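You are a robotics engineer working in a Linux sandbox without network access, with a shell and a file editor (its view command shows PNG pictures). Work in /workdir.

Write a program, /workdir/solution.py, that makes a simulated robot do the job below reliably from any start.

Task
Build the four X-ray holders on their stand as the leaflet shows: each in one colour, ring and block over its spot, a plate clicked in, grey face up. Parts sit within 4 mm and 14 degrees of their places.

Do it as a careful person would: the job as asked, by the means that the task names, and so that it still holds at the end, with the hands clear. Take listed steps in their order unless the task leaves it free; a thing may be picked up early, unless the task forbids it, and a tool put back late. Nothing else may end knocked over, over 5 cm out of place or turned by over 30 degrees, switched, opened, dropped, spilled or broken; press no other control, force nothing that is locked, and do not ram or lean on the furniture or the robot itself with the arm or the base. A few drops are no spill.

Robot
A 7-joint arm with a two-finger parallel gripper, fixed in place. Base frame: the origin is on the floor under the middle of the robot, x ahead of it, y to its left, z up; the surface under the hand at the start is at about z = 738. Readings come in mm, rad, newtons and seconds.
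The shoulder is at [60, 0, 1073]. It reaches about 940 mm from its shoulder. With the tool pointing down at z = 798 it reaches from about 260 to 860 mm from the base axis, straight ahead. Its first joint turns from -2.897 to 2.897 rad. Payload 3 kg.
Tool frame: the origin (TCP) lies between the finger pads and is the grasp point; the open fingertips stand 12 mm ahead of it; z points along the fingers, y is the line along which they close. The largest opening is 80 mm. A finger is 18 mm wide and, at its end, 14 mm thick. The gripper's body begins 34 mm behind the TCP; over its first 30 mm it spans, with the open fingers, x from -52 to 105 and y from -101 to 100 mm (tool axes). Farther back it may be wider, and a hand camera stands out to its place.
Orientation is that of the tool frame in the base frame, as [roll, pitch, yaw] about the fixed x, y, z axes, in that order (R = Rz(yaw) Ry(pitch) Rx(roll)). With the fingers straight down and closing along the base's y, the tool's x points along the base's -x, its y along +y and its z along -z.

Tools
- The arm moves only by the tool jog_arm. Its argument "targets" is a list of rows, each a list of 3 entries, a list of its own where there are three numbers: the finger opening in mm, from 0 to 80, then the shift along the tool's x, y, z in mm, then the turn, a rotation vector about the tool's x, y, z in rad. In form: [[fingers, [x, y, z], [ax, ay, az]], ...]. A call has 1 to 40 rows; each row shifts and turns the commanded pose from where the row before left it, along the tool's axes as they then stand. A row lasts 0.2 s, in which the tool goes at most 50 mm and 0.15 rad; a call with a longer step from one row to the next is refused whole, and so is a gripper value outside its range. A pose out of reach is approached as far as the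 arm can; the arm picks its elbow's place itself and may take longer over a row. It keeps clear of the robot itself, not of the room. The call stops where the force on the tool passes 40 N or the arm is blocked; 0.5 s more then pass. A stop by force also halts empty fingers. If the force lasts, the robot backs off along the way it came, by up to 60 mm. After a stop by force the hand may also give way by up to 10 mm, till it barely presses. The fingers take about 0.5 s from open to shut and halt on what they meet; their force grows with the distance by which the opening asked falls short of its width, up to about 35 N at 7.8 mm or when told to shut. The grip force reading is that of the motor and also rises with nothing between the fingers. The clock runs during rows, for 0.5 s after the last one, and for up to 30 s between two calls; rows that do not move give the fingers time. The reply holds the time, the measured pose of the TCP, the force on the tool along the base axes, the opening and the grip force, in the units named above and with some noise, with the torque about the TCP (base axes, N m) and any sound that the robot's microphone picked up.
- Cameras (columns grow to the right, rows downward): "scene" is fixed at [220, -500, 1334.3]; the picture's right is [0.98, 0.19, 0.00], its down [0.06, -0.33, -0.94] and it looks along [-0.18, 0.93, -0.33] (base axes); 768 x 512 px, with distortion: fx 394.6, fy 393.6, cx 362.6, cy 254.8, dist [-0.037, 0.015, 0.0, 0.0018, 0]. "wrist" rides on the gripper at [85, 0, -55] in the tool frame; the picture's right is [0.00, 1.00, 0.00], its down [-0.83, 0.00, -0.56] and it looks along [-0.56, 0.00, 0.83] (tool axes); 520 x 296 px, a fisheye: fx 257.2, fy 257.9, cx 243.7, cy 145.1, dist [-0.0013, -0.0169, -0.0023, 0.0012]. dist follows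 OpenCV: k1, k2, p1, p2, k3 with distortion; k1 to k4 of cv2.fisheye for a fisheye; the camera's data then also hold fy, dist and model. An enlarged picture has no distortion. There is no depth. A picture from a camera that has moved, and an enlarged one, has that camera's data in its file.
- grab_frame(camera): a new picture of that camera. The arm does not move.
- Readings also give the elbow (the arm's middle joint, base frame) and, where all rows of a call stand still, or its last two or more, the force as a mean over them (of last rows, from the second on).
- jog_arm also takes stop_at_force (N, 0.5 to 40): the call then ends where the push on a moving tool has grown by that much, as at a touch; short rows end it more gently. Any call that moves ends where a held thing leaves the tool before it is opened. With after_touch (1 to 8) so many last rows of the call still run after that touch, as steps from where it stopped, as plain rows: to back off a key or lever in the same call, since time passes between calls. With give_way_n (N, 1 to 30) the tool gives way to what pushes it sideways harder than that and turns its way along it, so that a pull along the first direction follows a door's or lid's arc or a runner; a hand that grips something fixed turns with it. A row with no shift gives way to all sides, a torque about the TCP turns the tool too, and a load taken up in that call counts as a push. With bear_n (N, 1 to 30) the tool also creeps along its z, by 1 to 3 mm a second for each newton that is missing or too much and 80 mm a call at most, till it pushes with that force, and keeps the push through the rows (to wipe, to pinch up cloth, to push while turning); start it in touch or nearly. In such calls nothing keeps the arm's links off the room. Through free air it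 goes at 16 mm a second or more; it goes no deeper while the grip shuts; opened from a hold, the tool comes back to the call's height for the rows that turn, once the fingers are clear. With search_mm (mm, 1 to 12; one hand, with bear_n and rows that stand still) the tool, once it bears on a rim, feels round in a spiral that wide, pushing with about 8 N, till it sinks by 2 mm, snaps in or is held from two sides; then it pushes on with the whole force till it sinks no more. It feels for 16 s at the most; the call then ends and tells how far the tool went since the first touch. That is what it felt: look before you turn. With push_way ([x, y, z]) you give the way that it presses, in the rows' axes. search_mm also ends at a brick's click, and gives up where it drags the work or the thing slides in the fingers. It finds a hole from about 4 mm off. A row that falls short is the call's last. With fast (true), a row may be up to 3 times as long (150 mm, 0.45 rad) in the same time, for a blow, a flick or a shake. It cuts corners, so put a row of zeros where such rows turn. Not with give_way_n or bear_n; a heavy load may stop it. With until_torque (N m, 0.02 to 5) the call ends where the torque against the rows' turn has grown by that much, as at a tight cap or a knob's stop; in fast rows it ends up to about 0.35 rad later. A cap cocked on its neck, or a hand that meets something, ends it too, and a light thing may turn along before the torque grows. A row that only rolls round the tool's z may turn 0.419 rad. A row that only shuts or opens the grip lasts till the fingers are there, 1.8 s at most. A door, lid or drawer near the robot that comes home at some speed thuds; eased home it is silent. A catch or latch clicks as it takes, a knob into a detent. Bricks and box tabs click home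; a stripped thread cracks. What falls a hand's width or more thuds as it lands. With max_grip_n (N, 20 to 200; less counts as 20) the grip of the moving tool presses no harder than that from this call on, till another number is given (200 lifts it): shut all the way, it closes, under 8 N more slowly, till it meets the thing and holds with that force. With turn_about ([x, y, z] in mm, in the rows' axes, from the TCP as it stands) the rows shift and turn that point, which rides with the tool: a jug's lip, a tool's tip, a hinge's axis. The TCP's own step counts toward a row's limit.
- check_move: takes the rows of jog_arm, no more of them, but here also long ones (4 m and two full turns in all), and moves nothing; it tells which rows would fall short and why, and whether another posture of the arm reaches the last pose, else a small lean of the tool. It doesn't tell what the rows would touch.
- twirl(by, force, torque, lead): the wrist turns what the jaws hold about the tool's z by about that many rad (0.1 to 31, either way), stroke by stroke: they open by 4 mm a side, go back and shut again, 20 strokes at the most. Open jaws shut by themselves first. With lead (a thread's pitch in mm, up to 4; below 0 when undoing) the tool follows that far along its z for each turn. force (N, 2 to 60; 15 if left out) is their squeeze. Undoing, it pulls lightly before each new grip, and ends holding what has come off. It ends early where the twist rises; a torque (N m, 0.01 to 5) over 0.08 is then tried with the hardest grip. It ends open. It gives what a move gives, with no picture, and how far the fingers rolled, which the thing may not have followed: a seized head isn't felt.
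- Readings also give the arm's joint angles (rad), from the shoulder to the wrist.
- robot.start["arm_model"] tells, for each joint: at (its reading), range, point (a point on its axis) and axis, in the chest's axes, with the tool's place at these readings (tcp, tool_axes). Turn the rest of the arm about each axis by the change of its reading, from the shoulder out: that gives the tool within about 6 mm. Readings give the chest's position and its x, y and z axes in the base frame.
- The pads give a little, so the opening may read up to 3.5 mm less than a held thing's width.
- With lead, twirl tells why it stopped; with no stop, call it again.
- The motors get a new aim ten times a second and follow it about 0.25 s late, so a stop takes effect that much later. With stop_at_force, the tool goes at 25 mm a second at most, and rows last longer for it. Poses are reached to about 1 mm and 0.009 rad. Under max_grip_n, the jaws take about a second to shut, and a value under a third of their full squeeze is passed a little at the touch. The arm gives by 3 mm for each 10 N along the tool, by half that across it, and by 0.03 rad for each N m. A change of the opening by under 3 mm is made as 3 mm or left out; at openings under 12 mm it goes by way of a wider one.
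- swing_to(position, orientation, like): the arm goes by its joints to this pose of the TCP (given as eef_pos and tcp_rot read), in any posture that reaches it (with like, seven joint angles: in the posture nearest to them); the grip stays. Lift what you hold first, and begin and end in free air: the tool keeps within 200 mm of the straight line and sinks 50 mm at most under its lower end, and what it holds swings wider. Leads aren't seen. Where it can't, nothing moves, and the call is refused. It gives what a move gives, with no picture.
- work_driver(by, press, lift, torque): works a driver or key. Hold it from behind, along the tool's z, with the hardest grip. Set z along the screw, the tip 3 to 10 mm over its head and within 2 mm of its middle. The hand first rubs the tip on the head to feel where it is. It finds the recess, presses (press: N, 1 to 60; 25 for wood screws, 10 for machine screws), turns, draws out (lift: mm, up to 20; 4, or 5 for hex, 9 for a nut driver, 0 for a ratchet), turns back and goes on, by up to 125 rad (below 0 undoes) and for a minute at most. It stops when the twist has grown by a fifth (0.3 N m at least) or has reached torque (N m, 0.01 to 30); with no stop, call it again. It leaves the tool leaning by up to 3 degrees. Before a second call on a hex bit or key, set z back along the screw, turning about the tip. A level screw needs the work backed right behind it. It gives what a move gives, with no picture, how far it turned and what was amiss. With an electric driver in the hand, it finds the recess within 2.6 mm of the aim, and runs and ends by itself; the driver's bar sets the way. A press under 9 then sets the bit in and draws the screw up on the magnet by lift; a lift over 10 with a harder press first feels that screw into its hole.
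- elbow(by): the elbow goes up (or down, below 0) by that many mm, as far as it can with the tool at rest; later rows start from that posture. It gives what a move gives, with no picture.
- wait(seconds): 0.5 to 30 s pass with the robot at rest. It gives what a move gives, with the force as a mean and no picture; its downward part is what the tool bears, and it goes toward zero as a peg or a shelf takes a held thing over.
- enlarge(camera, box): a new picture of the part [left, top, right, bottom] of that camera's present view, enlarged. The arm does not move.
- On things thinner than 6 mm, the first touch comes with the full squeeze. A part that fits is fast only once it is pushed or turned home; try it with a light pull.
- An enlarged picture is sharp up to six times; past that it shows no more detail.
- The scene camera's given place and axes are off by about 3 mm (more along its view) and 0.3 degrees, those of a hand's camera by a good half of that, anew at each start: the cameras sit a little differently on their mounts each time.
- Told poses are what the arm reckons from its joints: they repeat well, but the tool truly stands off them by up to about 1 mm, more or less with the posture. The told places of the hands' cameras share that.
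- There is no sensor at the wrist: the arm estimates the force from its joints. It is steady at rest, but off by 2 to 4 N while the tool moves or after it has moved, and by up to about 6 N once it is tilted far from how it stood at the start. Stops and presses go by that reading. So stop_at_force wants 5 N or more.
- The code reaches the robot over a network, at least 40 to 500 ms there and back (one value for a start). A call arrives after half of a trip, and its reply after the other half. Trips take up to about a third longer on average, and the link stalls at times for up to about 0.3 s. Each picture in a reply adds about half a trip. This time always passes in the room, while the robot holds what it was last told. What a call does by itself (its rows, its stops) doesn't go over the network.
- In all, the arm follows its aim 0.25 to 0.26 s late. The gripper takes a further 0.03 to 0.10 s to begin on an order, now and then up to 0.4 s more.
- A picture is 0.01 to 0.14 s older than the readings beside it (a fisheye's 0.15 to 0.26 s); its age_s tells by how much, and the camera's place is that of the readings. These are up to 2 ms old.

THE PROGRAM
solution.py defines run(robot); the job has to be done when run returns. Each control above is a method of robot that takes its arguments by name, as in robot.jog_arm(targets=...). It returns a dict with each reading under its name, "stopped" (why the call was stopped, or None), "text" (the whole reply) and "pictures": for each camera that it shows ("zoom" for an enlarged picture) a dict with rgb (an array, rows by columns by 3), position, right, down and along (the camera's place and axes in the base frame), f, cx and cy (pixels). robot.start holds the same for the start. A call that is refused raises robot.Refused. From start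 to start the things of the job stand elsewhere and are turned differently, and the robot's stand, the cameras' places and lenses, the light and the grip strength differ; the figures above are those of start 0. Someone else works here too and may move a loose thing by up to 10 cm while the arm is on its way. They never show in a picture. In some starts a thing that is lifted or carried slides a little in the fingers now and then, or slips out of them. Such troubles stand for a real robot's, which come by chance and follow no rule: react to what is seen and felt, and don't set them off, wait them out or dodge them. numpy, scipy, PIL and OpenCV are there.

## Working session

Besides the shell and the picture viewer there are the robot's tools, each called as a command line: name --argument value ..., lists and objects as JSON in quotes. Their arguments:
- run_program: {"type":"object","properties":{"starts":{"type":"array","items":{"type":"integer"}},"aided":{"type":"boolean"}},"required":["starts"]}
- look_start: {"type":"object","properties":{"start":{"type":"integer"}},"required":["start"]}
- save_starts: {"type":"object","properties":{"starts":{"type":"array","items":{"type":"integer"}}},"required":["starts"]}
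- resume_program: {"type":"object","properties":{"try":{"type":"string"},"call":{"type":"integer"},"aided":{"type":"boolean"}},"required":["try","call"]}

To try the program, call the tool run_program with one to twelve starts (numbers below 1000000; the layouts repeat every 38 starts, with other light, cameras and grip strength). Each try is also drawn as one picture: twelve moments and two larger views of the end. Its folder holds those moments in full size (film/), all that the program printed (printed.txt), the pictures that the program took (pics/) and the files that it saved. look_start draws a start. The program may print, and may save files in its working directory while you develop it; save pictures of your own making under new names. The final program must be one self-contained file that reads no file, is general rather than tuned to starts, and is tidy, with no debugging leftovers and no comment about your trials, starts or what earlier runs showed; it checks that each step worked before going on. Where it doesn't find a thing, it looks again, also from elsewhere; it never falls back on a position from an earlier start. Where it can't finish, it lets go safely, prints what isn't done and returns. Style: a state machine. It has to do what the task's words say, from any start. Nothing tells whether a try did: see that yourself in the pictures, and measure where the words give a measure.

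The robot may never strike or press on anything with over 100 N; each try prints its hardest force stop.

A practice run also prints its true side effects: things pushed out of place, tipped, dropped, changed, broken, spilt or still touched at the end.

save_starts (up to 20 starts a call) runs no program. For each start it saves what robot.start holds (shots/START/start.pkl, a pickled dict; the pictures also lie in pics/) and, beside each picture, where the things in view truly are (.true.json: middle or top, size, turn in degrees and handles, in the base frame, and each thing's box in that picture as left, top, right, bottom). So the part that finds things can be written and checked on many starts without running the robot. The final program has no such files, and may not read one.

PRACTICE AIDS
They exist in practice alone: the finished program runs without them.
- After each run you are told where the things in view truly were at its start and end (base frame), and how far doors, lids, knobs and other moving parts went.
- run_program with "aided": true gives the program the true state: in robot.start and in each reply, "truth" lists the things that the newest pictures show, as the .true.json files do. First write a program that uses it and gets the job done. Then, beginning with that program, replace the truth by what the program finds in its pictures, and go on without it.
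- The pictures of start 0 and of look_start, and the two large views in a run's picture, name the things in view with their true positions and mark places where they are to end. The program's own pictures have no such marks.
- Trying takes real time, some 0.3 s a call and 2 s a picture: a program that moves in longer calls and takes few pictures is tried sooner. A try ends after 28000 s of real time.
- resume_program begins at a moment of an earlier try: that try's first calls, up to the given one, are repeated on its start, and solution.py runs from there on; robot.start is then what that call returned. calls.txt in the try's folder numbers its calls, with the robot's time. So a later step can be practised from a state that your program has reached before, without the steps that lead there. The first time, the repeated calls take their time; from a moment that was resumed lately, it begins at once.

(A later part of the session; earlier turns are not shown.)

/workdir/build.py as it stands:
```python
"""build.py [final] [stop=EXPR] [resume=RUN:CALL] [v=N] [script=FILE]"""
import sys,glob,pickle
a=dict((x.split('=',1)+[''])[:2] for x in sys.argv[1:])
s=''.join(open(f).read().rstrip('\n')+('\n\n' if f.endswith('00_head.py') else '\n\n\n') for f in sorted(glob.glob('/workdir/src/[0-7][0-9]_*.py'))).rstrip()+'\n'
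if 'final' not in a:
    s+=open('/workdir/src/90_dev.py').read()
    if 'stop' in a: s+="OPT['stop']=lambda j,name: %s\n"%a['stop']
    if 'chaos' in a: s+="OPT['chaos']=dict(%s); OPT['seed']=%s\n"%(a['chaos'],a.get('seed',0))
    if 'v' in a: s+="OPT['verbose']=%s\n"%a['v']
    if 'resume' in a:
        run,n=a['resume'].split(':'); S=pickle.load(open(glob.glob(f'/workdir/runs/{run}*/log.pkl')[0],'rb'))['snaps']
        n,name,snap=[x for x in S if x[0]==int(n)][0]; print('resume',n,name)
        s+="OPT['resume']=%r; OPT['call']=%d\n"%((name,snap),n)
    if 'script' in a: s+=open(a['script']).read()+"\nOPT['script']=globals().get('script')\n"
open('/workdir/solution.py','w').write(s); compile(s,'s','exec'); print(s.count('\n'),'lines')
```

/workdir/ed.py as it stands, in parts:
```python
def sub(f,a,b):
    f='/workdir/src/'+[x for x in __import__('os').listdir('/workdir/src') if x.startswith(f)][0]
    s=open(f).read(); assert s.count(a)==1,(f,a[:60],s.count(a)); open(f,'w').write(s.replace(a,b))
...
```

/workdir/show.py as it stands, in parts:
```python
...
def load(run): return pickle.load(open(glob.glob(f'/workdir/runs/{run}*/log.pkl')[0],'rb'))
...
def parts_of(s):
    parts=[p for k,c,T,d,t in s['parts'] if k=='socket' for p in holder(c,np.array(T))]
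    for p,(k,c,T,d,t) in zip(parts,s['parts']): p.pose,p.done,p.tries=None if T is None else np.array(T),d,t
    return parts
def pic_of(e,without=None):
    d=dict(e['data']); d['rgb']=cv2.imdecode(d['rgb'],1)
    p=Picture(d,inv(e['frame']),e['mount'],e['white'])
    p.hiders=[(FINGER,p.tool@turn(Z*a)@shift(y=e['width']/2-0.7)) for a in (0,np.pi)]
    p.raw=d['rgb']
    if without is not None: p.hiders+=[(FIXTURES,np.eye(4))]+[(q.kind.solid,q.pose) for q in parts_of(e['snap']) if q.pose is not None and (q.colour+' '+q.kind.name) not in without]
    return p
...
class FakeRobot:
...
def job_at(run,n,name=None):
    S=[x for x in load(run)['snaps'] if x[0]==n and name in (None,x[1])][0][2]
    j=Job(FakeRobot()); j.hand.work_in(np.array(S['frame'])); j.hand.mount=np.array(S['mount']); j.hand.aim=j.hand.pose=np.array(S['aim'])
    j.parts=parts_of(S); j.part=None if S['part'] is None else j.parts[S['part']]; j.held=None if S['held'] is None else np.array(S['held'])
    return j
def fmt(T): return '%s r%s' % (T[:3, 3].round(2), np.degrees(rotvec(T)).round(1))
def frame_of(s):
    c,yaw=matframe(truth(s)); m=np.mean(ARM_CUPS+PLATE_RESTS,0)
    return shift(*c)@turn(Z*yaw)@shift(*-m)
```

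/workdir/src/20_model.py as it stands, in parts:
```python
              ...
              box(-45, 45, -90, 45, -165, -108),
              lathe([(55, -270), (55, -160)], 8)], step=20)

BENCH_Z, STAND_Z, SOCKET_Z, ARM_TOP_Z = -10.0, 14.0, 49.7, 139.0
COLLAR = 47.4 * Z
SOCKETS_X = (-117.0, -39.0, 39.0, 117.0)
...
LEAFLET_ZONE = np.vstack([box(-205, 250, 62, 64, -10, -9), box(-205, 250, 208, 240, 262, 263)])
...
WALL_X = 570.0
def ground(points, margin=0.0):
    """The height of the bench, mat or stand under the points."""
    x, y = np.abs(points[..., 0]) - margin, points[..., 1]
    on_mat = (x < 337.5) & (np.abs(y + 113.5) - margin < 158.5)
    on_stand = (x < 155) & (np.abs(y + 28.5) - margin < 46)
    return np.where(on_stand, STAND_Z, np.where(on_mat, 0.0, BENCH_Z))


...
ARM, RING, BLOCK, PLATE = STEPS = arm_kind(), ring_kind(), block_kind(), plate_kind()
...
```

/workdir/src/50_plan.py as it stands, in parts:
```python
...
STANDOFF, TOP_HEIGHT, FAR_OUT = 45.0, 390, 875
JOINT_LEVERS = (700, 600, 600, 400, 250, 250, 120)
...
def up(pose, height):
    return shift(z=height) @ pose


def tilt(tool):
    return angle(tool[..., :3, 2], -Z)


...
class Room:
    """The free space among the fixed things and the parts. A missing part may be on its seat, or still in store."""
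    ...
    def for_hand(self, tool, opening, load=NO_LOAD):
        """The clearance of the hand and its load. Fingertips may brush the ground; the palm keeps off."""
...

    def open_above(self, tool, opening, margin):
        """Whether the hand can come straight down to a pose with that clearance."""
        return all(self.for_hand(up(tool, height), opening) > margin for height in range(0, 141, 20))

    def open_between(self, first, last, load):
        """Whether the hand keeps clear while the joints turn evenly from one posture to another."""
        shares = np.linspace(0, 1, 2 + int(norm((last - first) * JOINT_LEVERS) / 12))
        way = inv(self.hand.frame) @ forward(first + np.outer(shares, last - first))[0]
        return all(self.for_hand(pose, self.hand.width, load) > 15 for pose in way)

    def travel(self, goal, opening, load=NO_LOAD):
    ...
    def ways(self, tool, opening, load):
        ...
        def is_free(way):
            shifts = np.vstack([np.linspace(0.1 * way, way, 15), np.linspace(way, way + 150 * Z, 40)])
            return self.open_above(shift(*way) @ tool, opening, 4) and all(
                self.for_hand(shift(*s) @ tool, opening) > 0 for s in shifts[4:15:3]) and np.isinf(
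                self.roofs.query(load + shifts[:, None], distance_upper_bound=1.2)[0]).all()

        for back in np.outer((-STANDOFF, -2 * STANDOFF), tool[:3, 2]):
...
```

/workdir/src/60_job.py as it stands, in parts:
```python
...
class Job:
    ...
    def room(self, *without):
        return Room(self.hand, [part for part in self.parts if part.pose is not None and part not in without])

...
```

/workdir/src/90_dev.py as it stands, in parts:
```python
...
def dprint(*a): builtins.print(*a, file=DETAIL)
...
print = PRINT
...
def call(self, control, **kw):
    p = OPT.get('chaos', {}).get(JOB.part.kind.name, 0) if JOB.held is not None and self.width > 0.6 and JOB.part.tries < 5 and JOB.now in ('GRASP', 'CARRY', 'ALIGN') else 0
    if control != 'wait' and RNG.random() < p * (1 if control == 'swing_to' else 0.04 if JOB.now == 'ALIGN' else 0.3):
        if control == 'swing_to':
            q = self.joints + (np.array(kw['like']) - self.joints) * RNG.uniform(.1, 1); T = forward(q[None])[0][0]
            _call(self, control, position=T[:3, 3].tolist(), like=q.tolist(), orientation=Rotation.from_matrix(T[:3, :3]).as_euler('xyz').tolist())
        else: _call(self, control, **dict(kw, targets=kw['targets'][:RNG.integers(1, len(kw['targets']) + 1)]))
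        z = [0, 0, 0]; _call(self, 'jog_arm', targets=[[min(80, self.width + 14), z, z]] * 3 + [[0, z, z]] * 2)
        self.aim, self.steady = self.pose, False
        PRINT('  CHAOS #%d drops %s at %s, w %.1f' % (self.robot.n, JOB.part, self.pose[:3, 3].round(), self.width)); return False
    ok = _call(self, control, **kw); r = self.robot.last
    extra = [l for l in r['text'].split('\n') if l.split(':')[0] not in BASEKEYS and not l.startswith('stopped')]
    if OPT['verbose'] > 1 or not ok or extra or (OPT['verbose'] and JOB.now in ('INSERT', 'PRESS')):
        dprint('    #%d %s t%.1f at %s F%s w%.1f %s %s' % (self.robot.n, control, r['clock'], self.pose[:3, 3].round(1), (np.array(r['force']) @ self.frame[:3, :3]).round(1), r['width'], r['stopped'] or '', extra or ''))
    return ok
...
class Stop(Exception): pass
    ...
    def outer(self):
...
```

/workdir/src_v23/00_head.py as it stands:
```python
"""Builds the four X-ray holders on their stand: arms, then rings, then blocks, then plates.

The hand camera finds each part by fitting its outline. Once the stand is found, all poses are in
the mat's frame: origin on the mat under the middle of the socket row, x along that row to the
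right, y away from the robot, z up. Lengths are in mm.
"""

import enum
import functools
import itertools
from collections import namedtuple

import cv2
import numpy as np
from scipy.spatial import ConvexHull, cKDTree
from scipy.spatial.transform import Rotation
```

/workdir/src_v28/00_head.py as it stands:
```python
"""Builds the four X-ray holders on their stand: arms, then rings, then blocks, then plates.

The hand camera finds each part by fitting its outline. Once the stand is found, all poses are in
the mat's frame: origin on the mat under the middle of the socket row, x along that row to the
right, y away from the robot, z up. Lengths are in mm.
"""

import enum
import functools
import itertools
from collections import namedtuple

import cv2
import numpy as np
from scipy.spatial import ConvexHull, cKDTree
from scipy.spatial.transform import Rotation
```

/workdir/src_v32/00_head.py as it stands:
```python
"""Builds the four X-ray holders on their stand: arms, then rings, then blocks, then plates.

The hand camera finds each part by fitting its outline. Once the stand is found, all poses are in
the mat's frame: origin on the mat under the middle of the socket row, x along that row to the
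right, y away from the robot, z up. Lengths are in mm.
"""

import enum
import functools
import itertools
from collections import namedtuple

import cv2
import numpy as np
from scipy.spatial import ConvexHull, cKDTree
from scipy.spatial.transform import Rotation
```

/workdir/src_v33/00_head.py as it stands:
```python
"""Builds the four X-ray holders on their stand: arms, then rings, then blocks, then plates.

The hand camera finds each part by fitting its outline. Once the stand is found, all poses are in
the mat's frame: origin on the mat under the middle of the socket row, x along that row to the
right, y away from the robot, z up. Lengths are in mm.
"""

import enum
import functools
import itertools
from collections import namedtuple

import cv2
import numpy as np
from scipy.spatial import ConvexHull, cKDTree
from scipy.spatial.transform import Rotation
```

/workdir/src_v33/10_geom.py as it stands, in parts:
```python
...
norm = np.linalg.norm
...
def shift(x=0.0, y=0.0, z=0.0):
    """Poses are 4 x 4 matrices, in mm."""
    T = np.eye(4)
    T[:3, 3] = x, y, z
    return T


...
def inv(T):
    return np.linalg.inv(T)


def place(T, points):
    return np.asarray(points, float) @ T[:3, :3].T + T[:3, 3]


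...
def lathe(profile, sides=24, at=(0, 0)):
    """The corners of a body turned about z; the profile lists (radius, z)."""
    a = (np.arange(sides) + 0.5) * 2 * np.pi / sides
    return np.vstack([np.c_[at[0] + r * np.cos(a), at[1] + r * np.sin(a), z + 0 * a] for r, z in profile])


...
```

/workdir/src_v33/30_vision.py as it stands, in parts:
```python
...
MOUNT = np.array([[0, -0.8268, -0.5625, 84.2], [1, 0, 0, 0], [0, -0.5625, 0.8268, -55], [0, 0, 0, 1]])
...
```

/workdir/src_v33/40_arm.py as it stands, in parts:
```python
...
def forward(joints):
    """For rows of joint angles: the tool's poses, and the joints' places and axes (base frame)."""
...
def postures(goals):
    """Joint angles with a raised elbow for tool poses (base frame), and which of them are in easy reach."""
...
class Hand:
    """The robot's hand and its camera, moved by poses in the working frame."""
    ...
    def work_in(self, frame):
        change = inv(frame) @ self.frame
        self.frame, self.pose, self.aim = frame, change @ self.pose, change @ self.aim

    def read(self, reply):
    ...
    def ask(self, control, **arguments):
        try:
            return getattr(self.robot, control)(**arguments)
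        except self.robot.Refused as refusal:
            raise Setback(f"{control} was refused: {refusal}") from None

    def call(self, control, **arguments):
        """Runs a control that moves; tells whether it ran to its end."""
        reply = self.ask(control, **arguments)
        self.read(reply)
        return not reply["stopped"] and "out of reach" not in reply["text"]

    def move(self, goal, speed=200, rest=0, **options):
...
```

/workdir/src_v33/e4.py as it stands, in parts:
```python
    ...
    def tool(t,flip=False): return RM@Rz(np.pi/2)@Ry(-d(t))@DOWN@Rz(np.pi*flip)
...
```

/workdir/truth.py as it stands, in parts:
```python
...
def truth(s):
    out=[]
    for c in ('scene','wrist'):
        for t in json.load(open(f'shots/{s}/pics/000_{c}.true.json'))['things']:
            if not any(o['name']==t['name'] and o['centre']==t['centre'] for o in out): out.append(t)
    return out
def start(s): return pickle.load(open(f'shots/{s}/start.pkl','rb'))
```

View /workdir/runs/040_start22/film.png

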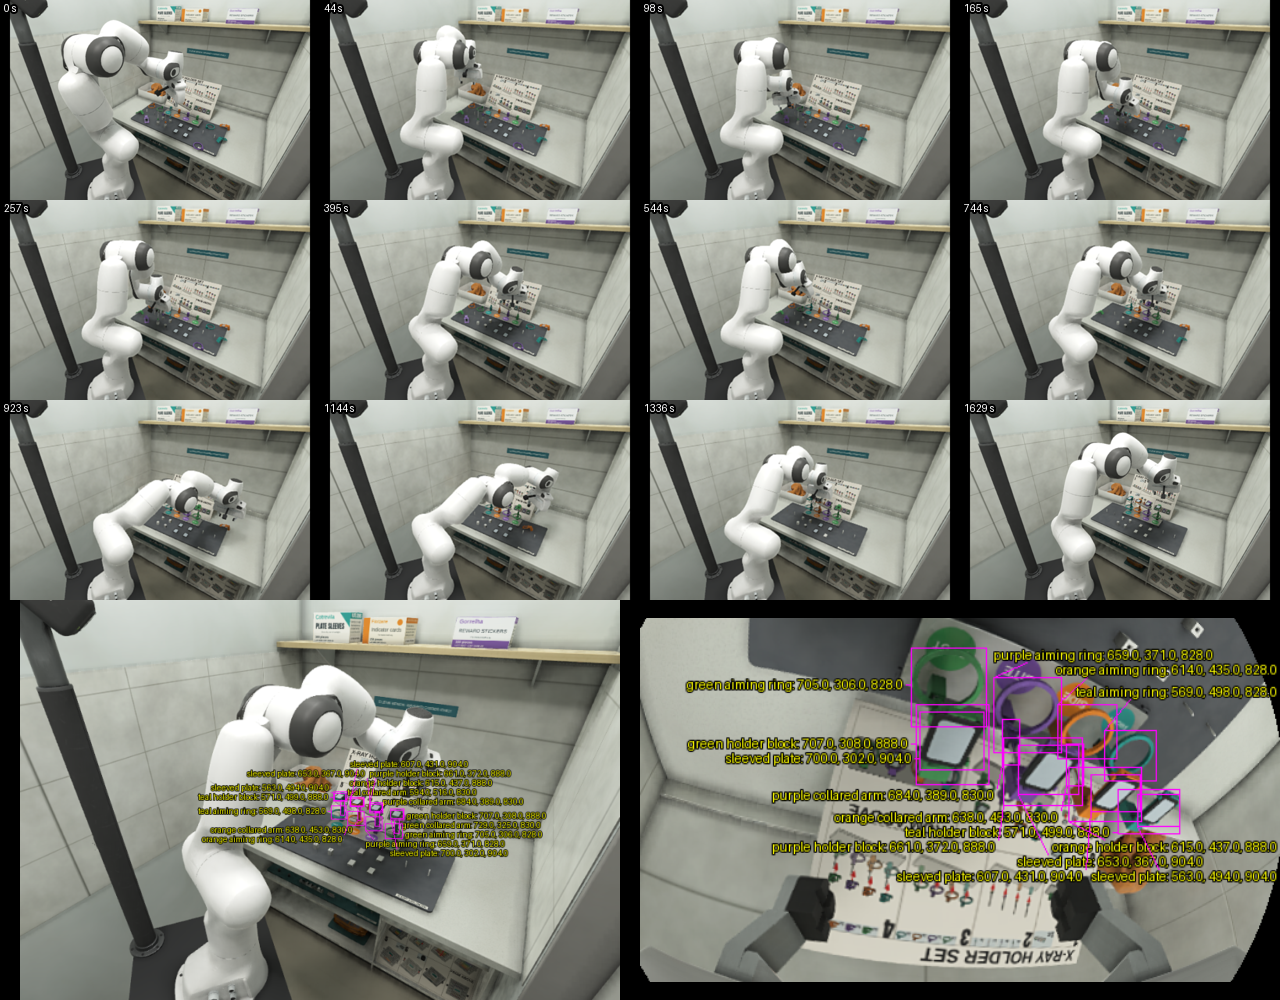

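```bash
cd /workdir && cat > tmp/f1.py <<'E'
from show import *
L=load('040_start22')
for e in L['log']:
    if 540<e['n']<660 and e['state']=='GRASP':
        p=pic_of(e); F=e['frame']
        parts=parts_of(e['snap'])
        print(e['n'],fmt(p.tool),p.tool[:3,2].round(2))
        for tcp in {546:[(320.7,35,60.7),(329.4,41.4,64)],570:[(320.3,34.4,61.3),(331.7,40.9,62)],600:[(339.2,6.2,45),(327.1,6.2,70)]}.get(e['n'],[]):
            T=p.tool.copy(); T[:3,3]=tcp
            q,ok=postures((F@T)[None]); P,pl,ax=forward(q)
            pl=place(inv(F),pl[0]); ax=ax[0]@F[:3,:3]
            print('   ',tcp,q[0].round(2),ok,'elbow',pl[3].round(),'wrist',pl[4].round(),'z5',ax[4].round(2),'y5',ax[5].round(2))
            W=np.eye(4); W[:3,:3]=np.c_[np.cross(ax[5],ax[4]),ax[5],ax[4]]; W[:3,3]=pl[4]
            for part in parts:
                if part.pose is not None and part.done and part.colour in('green','purple') and part.kind in (ARM,BLOCK):
                    pts=place(inv(W)@part.pose,part.kind.coarse); k=pts[:,0].argmin(); print('       ',part,pts[k].round(), pts.min(0).round(), pts.max(0).round())
            pts=place(inv(W),LEAFLET_ZONE); print('        leaflet',pts[-4:].round().tolist())
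E
./py tmp/f1.py
```

```text
546 [320.82  35.1   60.44] r[-164.9    2.8  -38.1] [ 0.44  0.17 -0.88]
    (320.7, 35, 60.7) [ 0.38  1.16 -0.2   1.01 -0.31  0.69 -1.61] [ True] elbow [  89. -425.  370.] wrist [228. -87. 225.] z5 [ 0.35  0.75 -0.55] y5 [-0.9   0.11 -0.42]
        the purple holder's arm [-43. 219.  48.] [-43. 215.  45.] [ 48. 271. 117.]
        the purple holder's block [-56. 222.  39.] [-56. 189. -12.] [ -3. 236.  66.]
        the green holder's arm [-23. 148.  76.] [-23. 145.  73.] [ 68. 201. 145.]
        the green holder's block [-36. 151.  67.] [-36. 118.  17.] [ 17. 166.  94.]
        leaflet [[-211.0, -3.0, 210.0], [-212.0, -3.0, 210.0], [-232.0, 1.0, 234.0], [-233.0, 1.0, 234.0]]
    (329.4, 41.4, 64) [ 0.36  1.21 -0.19  0.92 -0.3   0.73 -1.64] [ True] elbow [  95. -424.  356.] wrist [235. -80. 228.] z5 [ 0.36  0.78 -0.51] y5 [-0.9   0.14 -0.42]
        the purple holder's arm [-33. 227.  39.] [-33. 223.  36.] [ 62. 278. 104.]
        the purple holder's block [-46. 230.  31.] [-46. 195. -21.] [  5. 244.  57.]
        the green holder's arm [-13. 156.  68.] [-13. 152.  65.] [ 82. 208. 132.]
        the green holder's block [-26. 159.  60.] [-26. 124.   8.] [ 25. 173.  86.]
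        leaflet [[-198.0, 11.0, 213.0], [-199.0, 11.0, 212.0], [-218.0, 15.0, 237.0], [-218.0, 15.0, 237.0]]
570 [320.61  34.34  61.3 ] r[-165.6    2.6  -37. ] [ 0.42  0.17 -0.89]
    (320.3, 34.4, 61.3) [ 0.37  1.16 -0.19  1.01 -0.3   0.7  -1.63] [ True] elbow [  90. -425.  370.] wrist [229. -86. 228.] z5 [ 0.35  0.76 -0.55] y5 [-0.9   0.12 -0.41]
        the purple holder's arm [-36. 221.  49.] [-36. 217.  46.] [ 57. 272. 118.]
        the purple holder's block [-49. 225.  40.] [-49. 190. -11.] [  3. 238.  67.]
        the green holder's arm [-17. 150.  76.] [-17. 146.  73.] [ 75. 201. 145.]
        the green holder's block [-31. 154.  68.] [-31. 119.  17.] [ 22. 167.  95.]
        leaflet [[-208.0, 3.0, 212.0], [-209.0, 3.0, 211.0], [-229.0, 7.0, 236.0], [-229.0, 7.0, 236.0]]
    (331.7, 40.9, 62) [ 0.35  1.22 -0.18  0.9  -0.29  0.75 -1.66] [ True] elbow [  98. -425.  352.] wrist [238. -79. 227.] z5 [ 0.36  0.78 -0.51] y5 [-0.9   0.15 -0.4 ]
        the purple holder's arm [-27. 230.  37.] [-27. 226.  34.] [ 69. 279. 101.]
        the purple holder's block [-41. 234.  29.] [-41. 197. -24.] [  9. 247.  55.]
        the green holder's arm [ -9. 159.  65.] [ -9. 155.  62.] [ 88. 209. 129.]
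        the green holder's block [-22. 162.  58.] [-22. 126.   5.] [ 28. 176.  83.]
        leaflet [[-196.0, 19.0, 212.0], [-197.0, 19.0, 212.0], [-216.0, 24.0, 237.0], [-216.0, 23.0, 237.0]]
600 [324.34   2.34  58.7 ] r[  6.6 155.   -2.1] [ 0.42 -0.04 -0.91]
    (339.2, 6.2, 45) [ 0.34  1.27 -0.18  0.79 -0.3   1.01  1.49] [ True] elbow [ 100. -424.  335.] wrist [238. -72. 230.] z5 [ 0.36  0.81 -0.46] y5 [-0.89  0.16 -0.42]
        the purple holder's arm [-22. 231.  30.] [-22. 227.  27.] [ 77. 283.  88.]
        the purple holder's block [-36. 234.  23.] [-36. 198. -32.] [ 12. 248.  47.]
        the green holder's arm [ -1. 161.  58.] [ -1. 157.  55.] [ 98. 213. 116.]
        the green holder's block [-15. 164.  51.] [-15. 128.  -3.] [ 33. 178.  75.]
        leaflet [[-178.0, 20.0, 217.0], [-179.0, 20.0, 217.0], [-196.0, 25.0, 243.0], [-197.0, 25.0, 243.0]]
    (327.1, 6.2, 70) [ 0.36  1.18 -0.17  0.89 -0.32  1.01  1.51] [ True] elbow [  93. -425.  364.] wrist [228. -72. 256.] z5 [ 0.35  0.81 -0.47] y5 [-0.9   0.14 -0.42]
        the purple holder's arm [ -1. 231.  49.] [ -1. 227.  46.] [ 97. 283. 108.]
        the purple holder's block [-15. 235.  42.] [-15. 199. -13.] [ 33. 249.  66.]
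        the green holder's arm [ 20. 161.  76.] [ 20. 157.  73.] [119. 213. 135.]
        the green holder's block [  6. 164.  69.] [  6. 129.  15.] [ 55. 178.  93.]
        leaflet [[-157.0, 17.0, 232.0], [-157.0, 16.0, 232.0], [-175.0, 21.0, 259.0], [-175.0, 21.0, 258.0]]
612 [323.78   1.98  58.82] r[  6.7 154.4  -1.6] [ 0.43 -0.04 -0.9 ]
624 [324.87   2.11  58.71] r[  6.7 155.   -1.3] [ 0.42 -0.03 -0.91]
654 [323.85 -65.21  58.92] r[-15.7 154.    3.5] [ 0.42  0.09 -0.9 ]
```

View /workdir/runs/040_start22/film/08_923s.png

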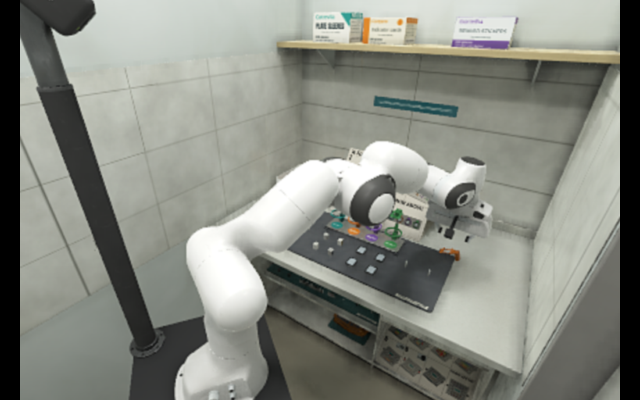

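```bash
cd /workdir && cp -r src src_v40 && cat mcfar.py && cat ed.py && grep -n "reaches(" src/[0-7]*.py
```

```text
"""mcfar.py kind a b [v]: far-out poses"""
from show import *
import os
from scipy.optimize import minimize
np.set_printoptions(precision=1,suppress=True,linewidth=200)
j=job_at('026_start11',73,'LOCATE'); hand=j.hand; start_poses=[p.pose for p in j.parts]
def settle(part,T):
    kind=part.kind
    pts=np.vstack([FIXED_POINTS]+[place(p.pose,p.kind.fine) for p in j.parts if p is not part and not(p.done and p.kind in (RING,BLOCK,PLATE))])
    H=np.full((1400,1000),-99.,np.float32); ij=(pts[:,:2]+[700,500]).round().astype(int); np.maximum.at(H,(ij[:,0],ij[:,1]),pts[:,2]); H=cv2.morphologyEx(H,cv2.MORPH_CLOSE,np.ones((7,7)))
    c=place(T,kind.weight_at)
    def at(v):
        U=about(c,turn([v[0],v[1],0]))@T; P=place(U,kind.coarse); ij=(P[:,:2]+[700,500]).round().astype(int)
        return up(U,(np.maximum(H[ij[:,0],ij[:,1]],ground(P))-P[:,2]).max())
    v=np.zeros(2)
    for s in (.1,.03): v=minimize(lambda v:place(at(v),kind.weight_at)[2],v,method='Nelder-Mead',options=dict(initial_simplex=v+np.array([[0,0],[s,0],[0,s]]))).x
    return at(v)
def setup(kind):
    part=[p for p in j.parts if p.kind is kind and p.colour==('teal' if kind is BLOCK else 'purple')][0]
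    for p,T in zip(j.parts,start_poses):
        if p.kind is STATION: continue
        p.done=STEPS.index(p.kind)<=STEPS.index(kind) and p is not part; p.pose=p.seat() if p.done else T
        p.misses=0; p.tries=1; p.shoved_from=[]
    j.part=part; return part
def case(kind,i,lo=890,hi=965):
    rng=np.random.default_rng(i); part=setup(kind); want=rng.uniform(lo,hi)
    while True:
        hand.work_in(frame_of(rng.integers(25))); 
        xy=np.c_[rng.uniform(230,425,50),rng.uniform(-100,55,50),np.zeros(50)]
        ok=np.abs(norm(xy-hand.shoulder(),axis=1)-want)<2
        if ok.any(): xy=xy[ok][0]; break
    hand.aim=hand.pose=shift(250,-150,200)@turn(Z*1)@POINTING_DOWN
    rests=kind.rests+[kind.bottoms[0]]*(12 if kind is BLOCK else 5); down=rests[rng.integers(len(rests))]
    part.pose=settle(part,shift(*xy[:2])@turn(Z*rng.uniform(0,7))@tip_onto(down,-Z)@shift(*-kind.solid.middle))
    return part
def one(a):
    kind=KINDS[a[0]]; i=a[1]
    part=case(kind,i); T=part.pose; d0=norm(part.middle()-hand.shoulder()); log=[]; t0=time.process_time(); out='loop'
    for k in range(6):
        s=j.plan()
        if s is State.GRASP: out=('final' if j.pick.grasp.final else 'relay')+('+shove' if k else '')+('' if np.allclose(j.pick.skew,SQUARE) else ' skew %s w%.0f o%.0f pad %s tilt %.0f'%(np.degrees(rotvec(j.pick.skew)).round(),j.pick.grasp.width,j.pick.opening,place(j.pick.grasp.tool,3*Z),tilt(j.pick.pose@j.pick.grasp.tool@j.pick.skew))); break
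        if os.environ.get('NOSHOVE') and s is State.SHOVE: out='nogrip'; break
        if s.name=='DRAG':
            d=(j.stroke[2]-j.stroke[1])[:3,3]; log.append('drag')
        else:
            part.shoved_from.append(place(part.pose,kind.weight_at)); st=j.room(part).shove(kind,part.pose,part.shoved_from)
            if not st: out='stuck'; break
            d=(st[2]-st[1])[:3,3]; d-=5*unit(d)
        part.pose=settle(part,shift(*d)@part.pose); log.append(d[:2].round().tolist())
    return (round(d0),i,out,place(T,kind.solid.middle),(-T[2,:3]),round(angle(unit(T[:3,1]*[1,1,0]),hand.outward(T[:3,3]))),log,'%.0fs'%(time.process_time()-t0))
if __name__=='__main__':
    import multiprocessing as mp
    for k in STEPS: tumbles(k)
    with mp.Pool(2) as P:
        for r in P.imap_unordered(one,[(sys.argv[1],i) for i in range(int(sys.argv[2]),int(sys.argv[3]))],1): print(*r,flush=True)
def sub(f,a,b):
    f='/workdir/src/'+[x for x in __import__('os').listdir('/workdir/src') if x.startswith(f)][0]
    s=open(f).read(); assert s.count(a)==1,(f,a[:60],s.count(a)); open(f,'w').write(s.replace(a,b))
def swap(f,start,end,new):
    """replace from start up to (not including) end"""
    f='/workdir/src/'+[x for x in __import__('os').listdir('/workdir/src') if x.startswith(f)][0]
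    s=open(f).read(); assert s.count(start)==1,(start,s.count(start)); i=s.index(start); j=s.index(end,i+1) if end else len(s)
    open(f,'w').write(s[:i]+new+s[j:])
src/40_arm.py:152:    def reaches(self, poses):
src/50_plan.py:99:            first, last = hand.reaches([start, end])[0]
src/50_plan.py:119:        for pose, easy in zip(poses, self.hand.reaches(poses)[1]):
src/50_plan.py:133:        joints, easy = self.hand.reaches(tools[upright])
src/50_plan.py:134:        easy &= self.hand.reaches(up(tools[upright] @ shift(z=-STANDOFF), 130))[1]
src/50_plan.py:173:        easy = self.hand.reaches(low)[1] & self.hand.reaches(high)[1]
src/50_plan.py:192:            for at, easy in zip(places, self.hand.reaches(np.array(places) @ held @ tool)[1]):
src/50_plan.py:218:        for k in np.nonzero(self.hand.reaches(tools)[1])[0]:
src/50_plan.py:240:        if all(ways) and self.hand.reaches([first, last])[1].all() and all(
src/50_plan.py:250:        for tool in tools[self.hand.reaches(tools)[1] & self.hand.reaches(shift(*way) @ tools)[1]]:
src/60_job.py:170:            hand.swing(pose, hand.reaches(pose)[0][0])
```

```bash
cd /workdir && cat > tmp/e.py <<'E'
from ed import *
sub('20','''              lathe([(55, -270), (55, -160)], 8)], step=20)
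''','''              lathe([(55, -270), (55, -160)], 8)], step=20)
FOREARM_BALLS = np.array([(0, 0), (45, 0), (82, 0), (65, -55), (0, -55), (55, -110), (0, -110), (40, -165), (0, -220)])
FOREARM_RADIUS = 58.0
''')
sub('40','''        """Runs a control that moves; tells whether it ran to its end."""
        reply = self.ask(control, **arguments)
        self.read(reply)
        return not reply["stopped"] and "out of reach" not in reply["text"]
''','''        """Runs a control that moves; tells whether it ran to its end with the arm free."""
        reply = self.ask(control, **arguments)
        self.read(reply)
        return not reply["stopped"] and not any(words in reply["text"] for words in ("out of reach", "leant on"))
''')
sub('50','''    def open_above(self, tool, opening, margin):
''','''    def for_arm(self, joints):
        """The clearance of the forearm in each posture. Its balls lie along the wrist's hinge and along itself."""
        _, places, axes = forward(joints)
        balls = place(inv(self.hand.frame), places[:, [4]] + FOREARM_BALLS @ axes[:, [5, 4]])
        gaps = [self.tree.query(balls, distance_upper_bound=90)[0], balls[..., 2] - ground(balls, FOREARM_RADIUS),
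                WALL_X - np.abs(balls[..., 0])]
        return np.min(gaps, (0, 2)) - FOREARM_RADIUS

    def reaches(self, poses):
        """The postures for tool poses, and which of them are in easy reach and keep the forearm clear."""
        joints, easy = self.hand.reaches(poses)
        easy[easy] = self.for_arm(joints[easy]) > 10
        return joints, easy

    def open_above(self, tool, opening, margin):
''')
sub('50','''        """Whether the hand keeps clear while the joints turn evenly from one posture to another."""
        shares = np.linspace(0, 1, 2 + int(norm((last - first) * JOINT_LEVERS) / 12))
        way = inv(self.hand.frame) @ forward(first + np.outer(shares, last - first))[0]
        return all(self.for_hand(pose, self.hand.width, load) > 15 for pose in way)
''','''        """Whether arm and hand keep clear while the joints turn evenly from one posture to another."""
        joints = np.linspace(first, last, 2 + int(norm((last - first) * JOINT_LEVERS) / 12))
        way = inv(self.hand.frame) @ forward(joints)[0]
        return self.for_arm(joints).min() > 15 and all(self.for_hand(pose, self.hand.width, load) > 15 for pose in way)
''')
sub('50','zip(poses, self.hand.reaches(poses)[1])','zip(poses, self.reaches(poses)[1])')
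sub('50','''        joints, easy = self.hand.reaches(tools[upright])
        easy &= self.hand.reaches(up(tools[upright] @ shift(z=-STANDOFF), 130))[1]
''','''        joints, easy = self.reaches(tools[upright])
        easy &= self.reaches(up(tools[upright] @ shift(z=-STANDOFF), 130))[1]
''')
sub('50','''            return self.open_above(shift(*way) @ tool, opening, 4) and all(
                self.for_hand(shift(*s) @ tool, opening) > 0 for s in shifts[4:15:3]) and np.isinf(
                self.roofs.query(load + shifts[:, None], distance_upper_bound=1.2)[0]).all()
''','''            passed = [shift(*s) @ tool for s in shifts[4:15:3]]
            return (self.open_above(shift(*way) @ tool, opening, 4)
                    and all(self.for_hand(pose, opening) > 0 for pose in passed)
                    and np.isinf(self.roofs.query(load + shifts[:, None], distance_upper_bound=1.2)[0]).all()
                    and self.for_arm(self.hand.reaches(passed)[0]).min() > 10)
''')
sub('50','easy = self.hand.reaches(low)[1] & self.hand.reaches(high)[1]','easy = self.reaches(low)[1] & self.reaches(high)[1]')
sub('50','zip(places, self.hand.reaches(np','zip(places, self.reaches(np')
sub('50','np.nonzero(self.hand.reaches(tools)[1])','np.nonzero(self.reaches(tools)[1])')
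sub('50','self.hand.reaches([first, last])[1].all()','self.reaches([first, last])[1].all()')
sub('50','tools[self.hand.reaches(tools)[1] & self.hand.reaches(shift(*way) @ tools)[1]]','tools[self.reaches(tools)[1] & self.reaches(shift(*way) @ tools)[1]]')
E
./py tmp/e.py; awk 'length>120' src/[0-7]*.py
cat > tmp/f2.py <<'E'
from show import *
L=load('040_start22')
for e in L['log']:
    if 540<e['n']<660 and e['state']=='GRASP':
        p=pic_of(e); j=job_at('040_start22',543,'PLAN'); room=j.room(j.part)
        for tcp in [p.tool[:3,3]]+{546:[(329.4,41.4,64),(320.7,34.1,62.6),(315.2,34.9,87.4),(320.5,35.1,89.8)],570:[(331.7,40.9,62)],600:[(339.2,6.2,45),(327.1,6.2,70)],612:[(338.7,5.8,47.3)],624:[(340.7,6.6,44.2)]}.get(e['n'],[]):
            T=p.tool.copy(); T[:3,3]=tcp
            print(e['n'],np.round(tcp,1),room.for_arm(j.hand.reaches(T)[0]).round(1))
print(room.reaches([shift(2000,0,0)]))
E
./py tmp/f2.py
```

```text
546 [320.8  35.1  60.4] [-8.3]
546 [329.4  41.4  64. ] [-5.8]
546 [320.7  34.1  62.6] [-6.2]
546 [315.2  34.9  87.4] [12.6]
546 [320.5  35.1  89.8] [15.9]
570 [320.6  34.3  61.3] [-5.7]
570 [331.7  40.9  62. ] [-4.1]
600 [324.3   2.3  58.7] [5.7]
600 [339.2   6.2  45. ] [-3.3]
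600 [327.1   6.2  70. ] [16.]
612 [323.8   2.   58.8] [4.2]
612 [338.7   5.8  47.3] [-3.1]
624 [324.9   2.1  58.7] [5.7]
624 [340.7   6.6  44.2] [-3.5]
654 [323.8 -65.2  58.9] [144.8]
(array([[-0.88,  1.64,  0.65,  0.1 ,  0.11,  1.89,  1.75]]), array([False]))
```

```bash
cd /workdir && export OMP_NUM_THREADS=1 OPENBLAS_NUM_THREADS=1 && cat > tmp/f3.py <<'E'
from show import *
import os
out=[]
for d in sorted(glob.glob('runs/02[6-9]*')+glob.glob('runs/03*')+glob.glob('runs/04*')):
    if not os.path.exists(d+'/log.pkl'): continue
    run=d.split('/')[1]; L=load(run); hand=Hand(FakeRobot()); last=None
    for e in L['log']:
        if e['state'] in('GRASP','LOCATE','VERIFY','CALIBRATE','SEARCH','SURVEY','ALIGN') and e['snap']['parts']:
            d_=e['data']; hand.work_in(e['frame'])
            C=np.eye(4); C[:3,:3]=np.c_[d_['right'],d_['down'],d_['along']]; C[:3,3]=d_['position']
            T=np.array(e['snap']['aim']); parts=parts_of(e['snap'])
            key=sum(p.done for p in parts)
            if key!=last: room=Room(hand,[p for p in parts if p.pose is not None]); last=key
            Ts=[T,T@shift(z=45)] if e['state']=='GRASP' else [T]
            c=room.for_arm(hand.reaches(Ts)[0]).min()
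            if c<22: print(run,e['n'],e['state'],e['part'],T[:3,3].round(),'tilt %.0f'%tilt(T),'%.0f'%c,flush=True)
E
time ./py tmp/f3.py
```

```text
028_start13 489 GRASP the teal holder's block [326.  12.  59.] tilt 25 -9
032_start94 368 GRASP the purple holder's ring [373.  17.  41.] tilt 48 5
040_start21 393 GRASP the purple holder's ring [296.  15.  48.] tilt 48 -5
040_start22 546 GRASP the orange holder's block [321.  35.  60.] tilt 28 -22
040_start22 570 GRASP the orange holder's block [320.  35.  62.] tilt 27 -23
040_start22 600 GRASP the orange holder's block [325.   2.  59.] tilt 25 -18
040_start22 612 GRASP the orange holder's block [324.   2.  59.] tilt 26 -19
040_start22 624 GRASP the orange holder's block [324.   2.  59.] tilt 25 -18
real	0m27.806s
user	0m23.838s
sys	0m0.951s
```

```bash
cd /workdir && export OMP_NUM_THREADS=1 OPENBLAS_NUM_THREADS=1 && time timeout 560 ./py mcfar.py block 0 50 > tmp/far_block.txt; sort -n tmp/far_block.txt | cut -c1-200
```

```text
889 44 relay [362.2 -68.   23.2] [-0.  1. -0.] 90 [] 0s
891 3 relay [363.3 -19.8  26. ] [0.  0.9 0.3] 154 [] 0s
891 34 relay skew [12.  0.  0.] w22 o40 pad [ 0.   2.1 24.3] tilt 12 [349.1 -29.6   0.5] [ 0.  -0.3 -0.9] 81 [] 1s
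893 29 relay skew [8. 8. 0.] w22 o39 pad [ 0.   3.1 23.8] tilt 11 [347.    3.4   1.6] [ 0.  -0.6 -0.8] 110 [] 1s
897 11 relay skew [-16.  16.   0.] w30 o50 pad [  0.  -34.8  37.6] tilt 17 [233.9  44.4   9.3] [ 0.  -0.6 -0.8] 30 [] 2s
897 12 relay [361.3  12.   26.1] [0.  0.9 0.4] 76 [] 0s
900 32 final [362.8 -24.4   0.5] [ 0.  -0.3 -0.9] 24 [] 0s
901 25 relay [319.4 -36.8   6.1] [ 0.  -0.5 -0.9] 59 [] 0s
903 36 final [339.1 -27.8   5. ] [-0.  -0.5 -0.9] 44 [] 1s
904 2 relay skew [8. 8. 0.] w3 o22 pad [-22.4 -35.5  31.7] tilt 32 [404.   52.2  11.4] [ 0.9  0.3 -0. ] 63 [] 1s
907 30 relay [313.8  32.9   1.5] [-0.  -0.4 -0.9] 25 [] 0s
912 20 relay [375.6 -39.8  -3.9] [-0.  -0.5 -0.9] 49 [] 0s
912 35 relay skew [-21.  21.   0.] w22 o40 pad [ 0.   2.8 37.2] tilt 43 [238.3  23.7   3.4] [ 0.  -0.4 -0.9] 7 [] 2s
912 8 relay [318.5  48.5   0.5] [ 0.  -0.3 -0.9] 36 [] 0s
916 24 final [401.7   2.8  -3.9] [ 0.  -0.5 -0.9] 31 [] 0s
918 22 relay [396.7 -16.7  -3.9] [-0.  -0.5 -0.9] 179 [] 0s
918 49 relay skew [22.  0.  0.] w22 o44 pad [ 0.   2.8 24. ] tilt 24 [368.9  -5.9   0.5] [-0.  -0.3 -0.9] 96 [] 2s
919 48 relay [416.7  31.1  -3.9] [ 0.  -0.5 -0.9] 144 [] 0s
921 18 relay skew [16. 16.  0.] w22 o40 pad [ 0.   4.5 30.2] tilt 40 [342.5  45.8  -3.9] [ 0.  -0.5 -0.9] 60 [] 1s
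922 19 relay [408.9   4.5  -3.9] [-0.  -0.5 -0.9] 44 [] 0s
923 38 relay [413.6 -42.   12.4] [-0.   0.3  1. ] 42 [] 0s
925 33 relay [407.1  15.7  -3.9] [ 0.  -0.5 -0.9] 46 [] 0s
926 26 relay+shove skew [38.  0.  0.] w22 o36 pad [ 0.   2.6 33.3] tilt 22 [351.3  51.2   5.4] [-0.9 -0.1 -0.5] 117 [[6.0, -4.0]] 14s
930 1 relay skew [-21. -21.   0.] w12 o23 pad [-15.9   0.   13.1] tilt 38 [372.6 -15.2  -0.9] [-0.  -0.5 -0.8] 92 [] 3s
931 39 relay skew [22.  0.  0.] w22 o41 pad [ 0.   6.4 34.3] tilt 46 [410.2  19.9  -3.9] [-0.  -0.5 -0.9] 63 [] 2s
931 45 relay [355.8  11.8   0.5] [ 0.  -0.3 -0.9] 30 [] 0s
931 6 relay [414.5  42.8  -3.9] [-0.  -0.5 -0.9] 157 [] 0s
933 16 relay [400.6 -50.5  -3.9] [-0.  -0.5 -0.9] 147 [] 0s
935 0 relay [421.3  54.2  11.4] [ 0.9  0.3 -0. ] 11 [] 0s
936 43 relay skew [30.  0.  0.] w3 o31 pad [ 12.5 -36.   31.7] tilt 37 [311.8  24.1  12.5] [-0.9 -0.  -0.4] 49 [] 3s
936 7 relay [385.4  51.8  -3.9] [-0.  -0.5 -0.9] 156 [] 0s
938 27 relay skew [8. 8. 0.] w12 o28 pad [-8.   0.   5.3] tilt 39 [415.3  32.6  11.4] [ 0.9  0.3 -0. ] 79 [] 1s
940 23 relay+shove skew [22.  0.  0.] w30 o44 pad [  0.  -36.7  35.1] tilt 30 [317.5  22.9   2.1] [ 0.2 -0.4 -0.9] 29 [[-7.0, -2.0]] 9s
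943 15 relay skew [12.  0.  0.] w22 o38 pad [ 0.   5.5 34.8] tilt 44 [394.6  54.7  -3.9] [-0.  -0.5 -0.9] 137 [] 2s
945 37 relay [387.6   9.3  -3.9] [-0.  -0.5 -0.9] 146 [] 0s
945 40 relay [413.7 -39.7  -3.9] [ 0.  -0.5 -0.9] 145 [] 0s
946 21 stuck [304.2  53.7   1.6] [-0.  -0.6 -0.8] 95 [] 10s
946 47 relay [404.9  51.9  -3.9] [-0.  -0.5 -0.9] 175 [] 0s
948 42 relay [387.   -2.3  -3.9] [-0.  -0.5 -0.9] 137 [] 0s
948 46 relay skew [-38.   0.   0.] w3 o24 pad [-22.4 -35.5  31.7] tilt 50 [270.3  48.7  32.9] [0.1 1.  0.1] 157 [] 4s
950 14 relay [328.9  38.3  10.3] [ 1. -0.  0.] 130 [] 0s
950 5 relay+shove skew [8. 8. 0.] w22 o39 pad [ 0.   3.1 23.8] tilt 18 [398.6 -26.1  -3.9] [ 0.  -0.5 -0.9] 104 [[-17.0, -63.0]] 9s
951 28 relay [358.2  40.1  11.4] [ 0.9  0.3 -0. ] 23 [] 0s
952 17 stuck [326.3  36.    9.7] [ 0.8  0.  -0.6] 111 [] 15s
953 9 relay [373.6  -0.6  11.4] [ 0.9  0.3 -0. ] 148 [] 0s
956 10 stuck [393.3  10.   12.4] [-0.   0.3  1. ] 58 [] 13s
957 13 relay [421.  -34.   -3.9] [-0.  -0.5 -0.9] 165 [] 0s
960 31 relay [404.6  35.9  -3.9] [ 0.  -0.5 -0.9] 179 [] 0s
960 4 relay+shove skew [8. 8. 0.] w30 o35 pad [  0.  -36.   35.2] tilt 38 [383.4  -2.9  -3.9] [-0.  -0.5 -0.9] 66 [[0.0, -65.0]] 8s
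963 41 stuck [382.    2.1  -3.9] [ 0.  -0.5 -0.9] 106 [] 10s
real	1m12.884s
user	2m10.368s
sys	0m0.339s
```

```bash
cd /workdir && cat > tmp/f4.py <<'E'
from show import *
for s in (0,):
    d=start(s)['pictures']['scene']; F=frame_of(s)
    C=np.eye(4); C[:3,:3]=np.c_[d['right'],d['down'],d['along']]; C[:3,3]=d['position']
    K=np.array([[d['f'],0,d['cx']],[0,d['fy'],d['cy']],[0,0,1]])
    im=cv2.resize(d['rgb'][:,:,::-1],None,fx=2,fy=2,interpolation=cv2.INTER_CUBIC)
    def line(a,b,col):
        P=place(inv(C)@F,np.linspace(a,b,30)); uv=cv2.projectPoints(P,np.zeros(3),np.zeros(3),K,np.array(d['dist'],float))[0][:,0]*2+0.5
        cv2.polylines(im,[(uv*16).astype(np.int32)],False,col,1,cv2.LINE_AA,4)
    for y,z,c in ((245,-10,(0,0,255)),(245,600,(0,0,255)),(245,700,(0,255,0)),(100,700,(255,0,0)),(100,600,(255,0,255))): line((-600,y,z),(600,y,z),c)
    cv2.imwrite('tmp/a.png',im)
    for t in truth(s):
        if not any(k in t['name'] for k in ('ring','block','arm','plate')) or 'box' in t['name']: print(t['name'],place(inv(F),t.get('centre',t.get('top'))).round(),t.get('size'))
E
./py tmp/f4.py; python3 build.py
```

```text
1924 lines
```

View /workdir/tmp/a.png

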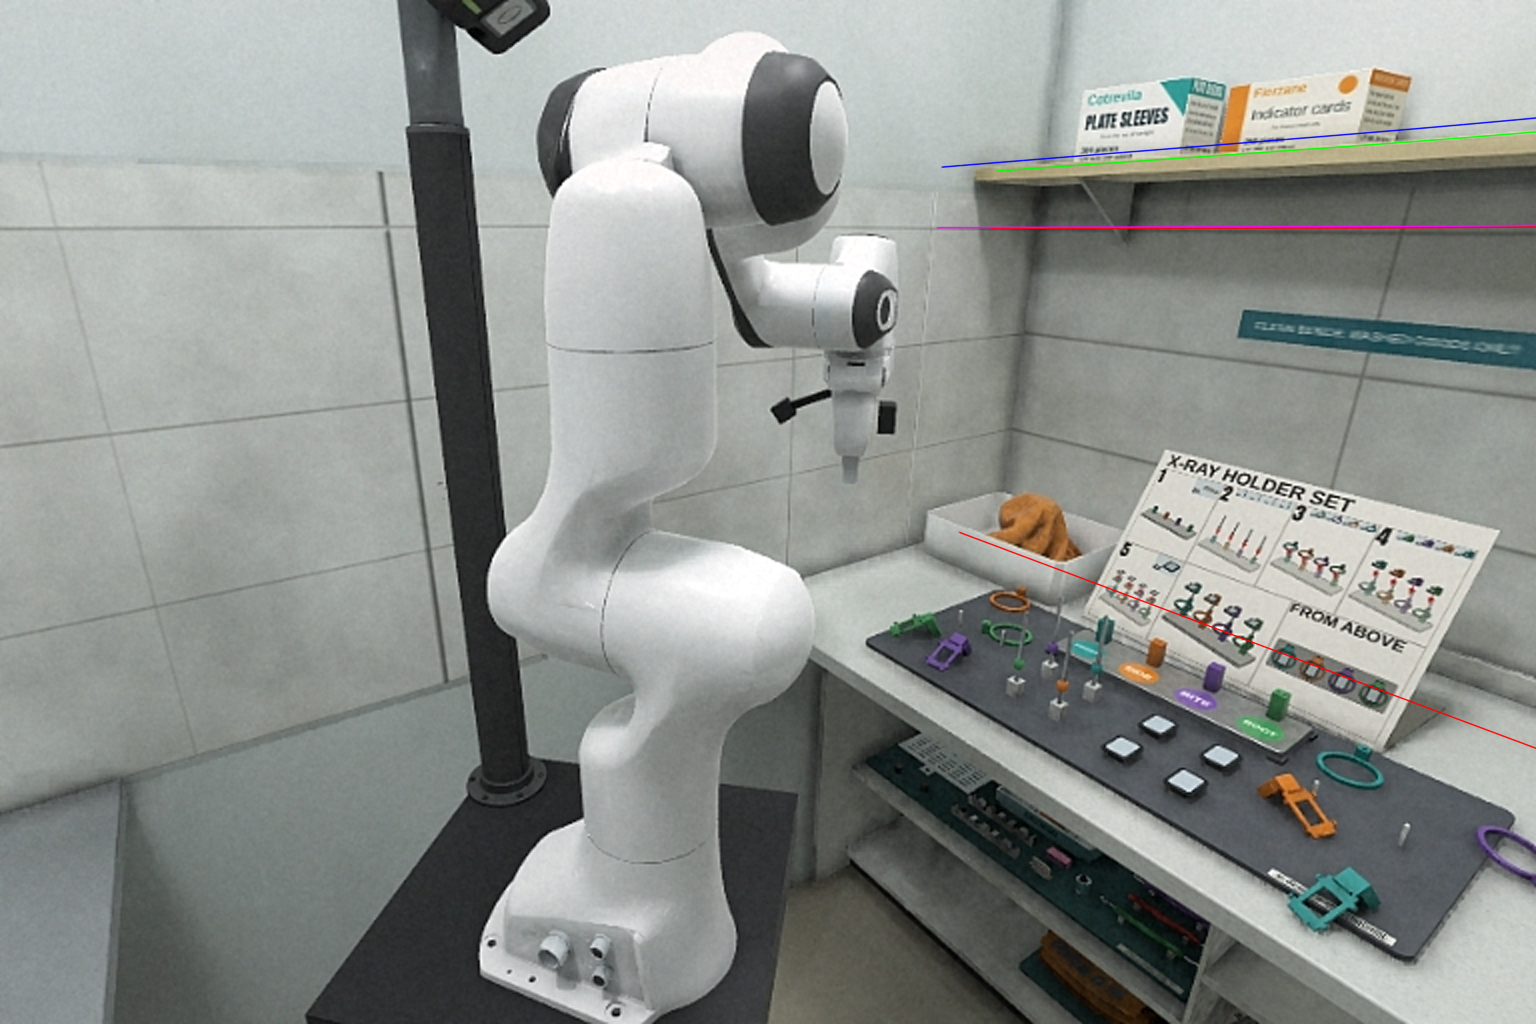

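```bash
cd /workdir && cat > tmp/e.py <<'E'
from ed import *
sub('90','''    extra = [l for l in''','''    if JOB.parts and self.mount is not MOUNT and place(inv(self.frame), forward(self.joints[None])[1][0, 4])[2] < 290:
        room = JOB.room(JOB.part); q = self.reaches(self.pose)[0]; c = room.for_arm(np.vstack([self.joints, q]))
        if c.min() < 30: dprint('    #%d ARMGAP real %.0f planned %.0f' % (self.robot.n, *c), (self.joints - q[0]).round(2))
    extra = [l for l in''')
E
./py tmp/e.py; python3 build.py
```

```text
1927 lines
```

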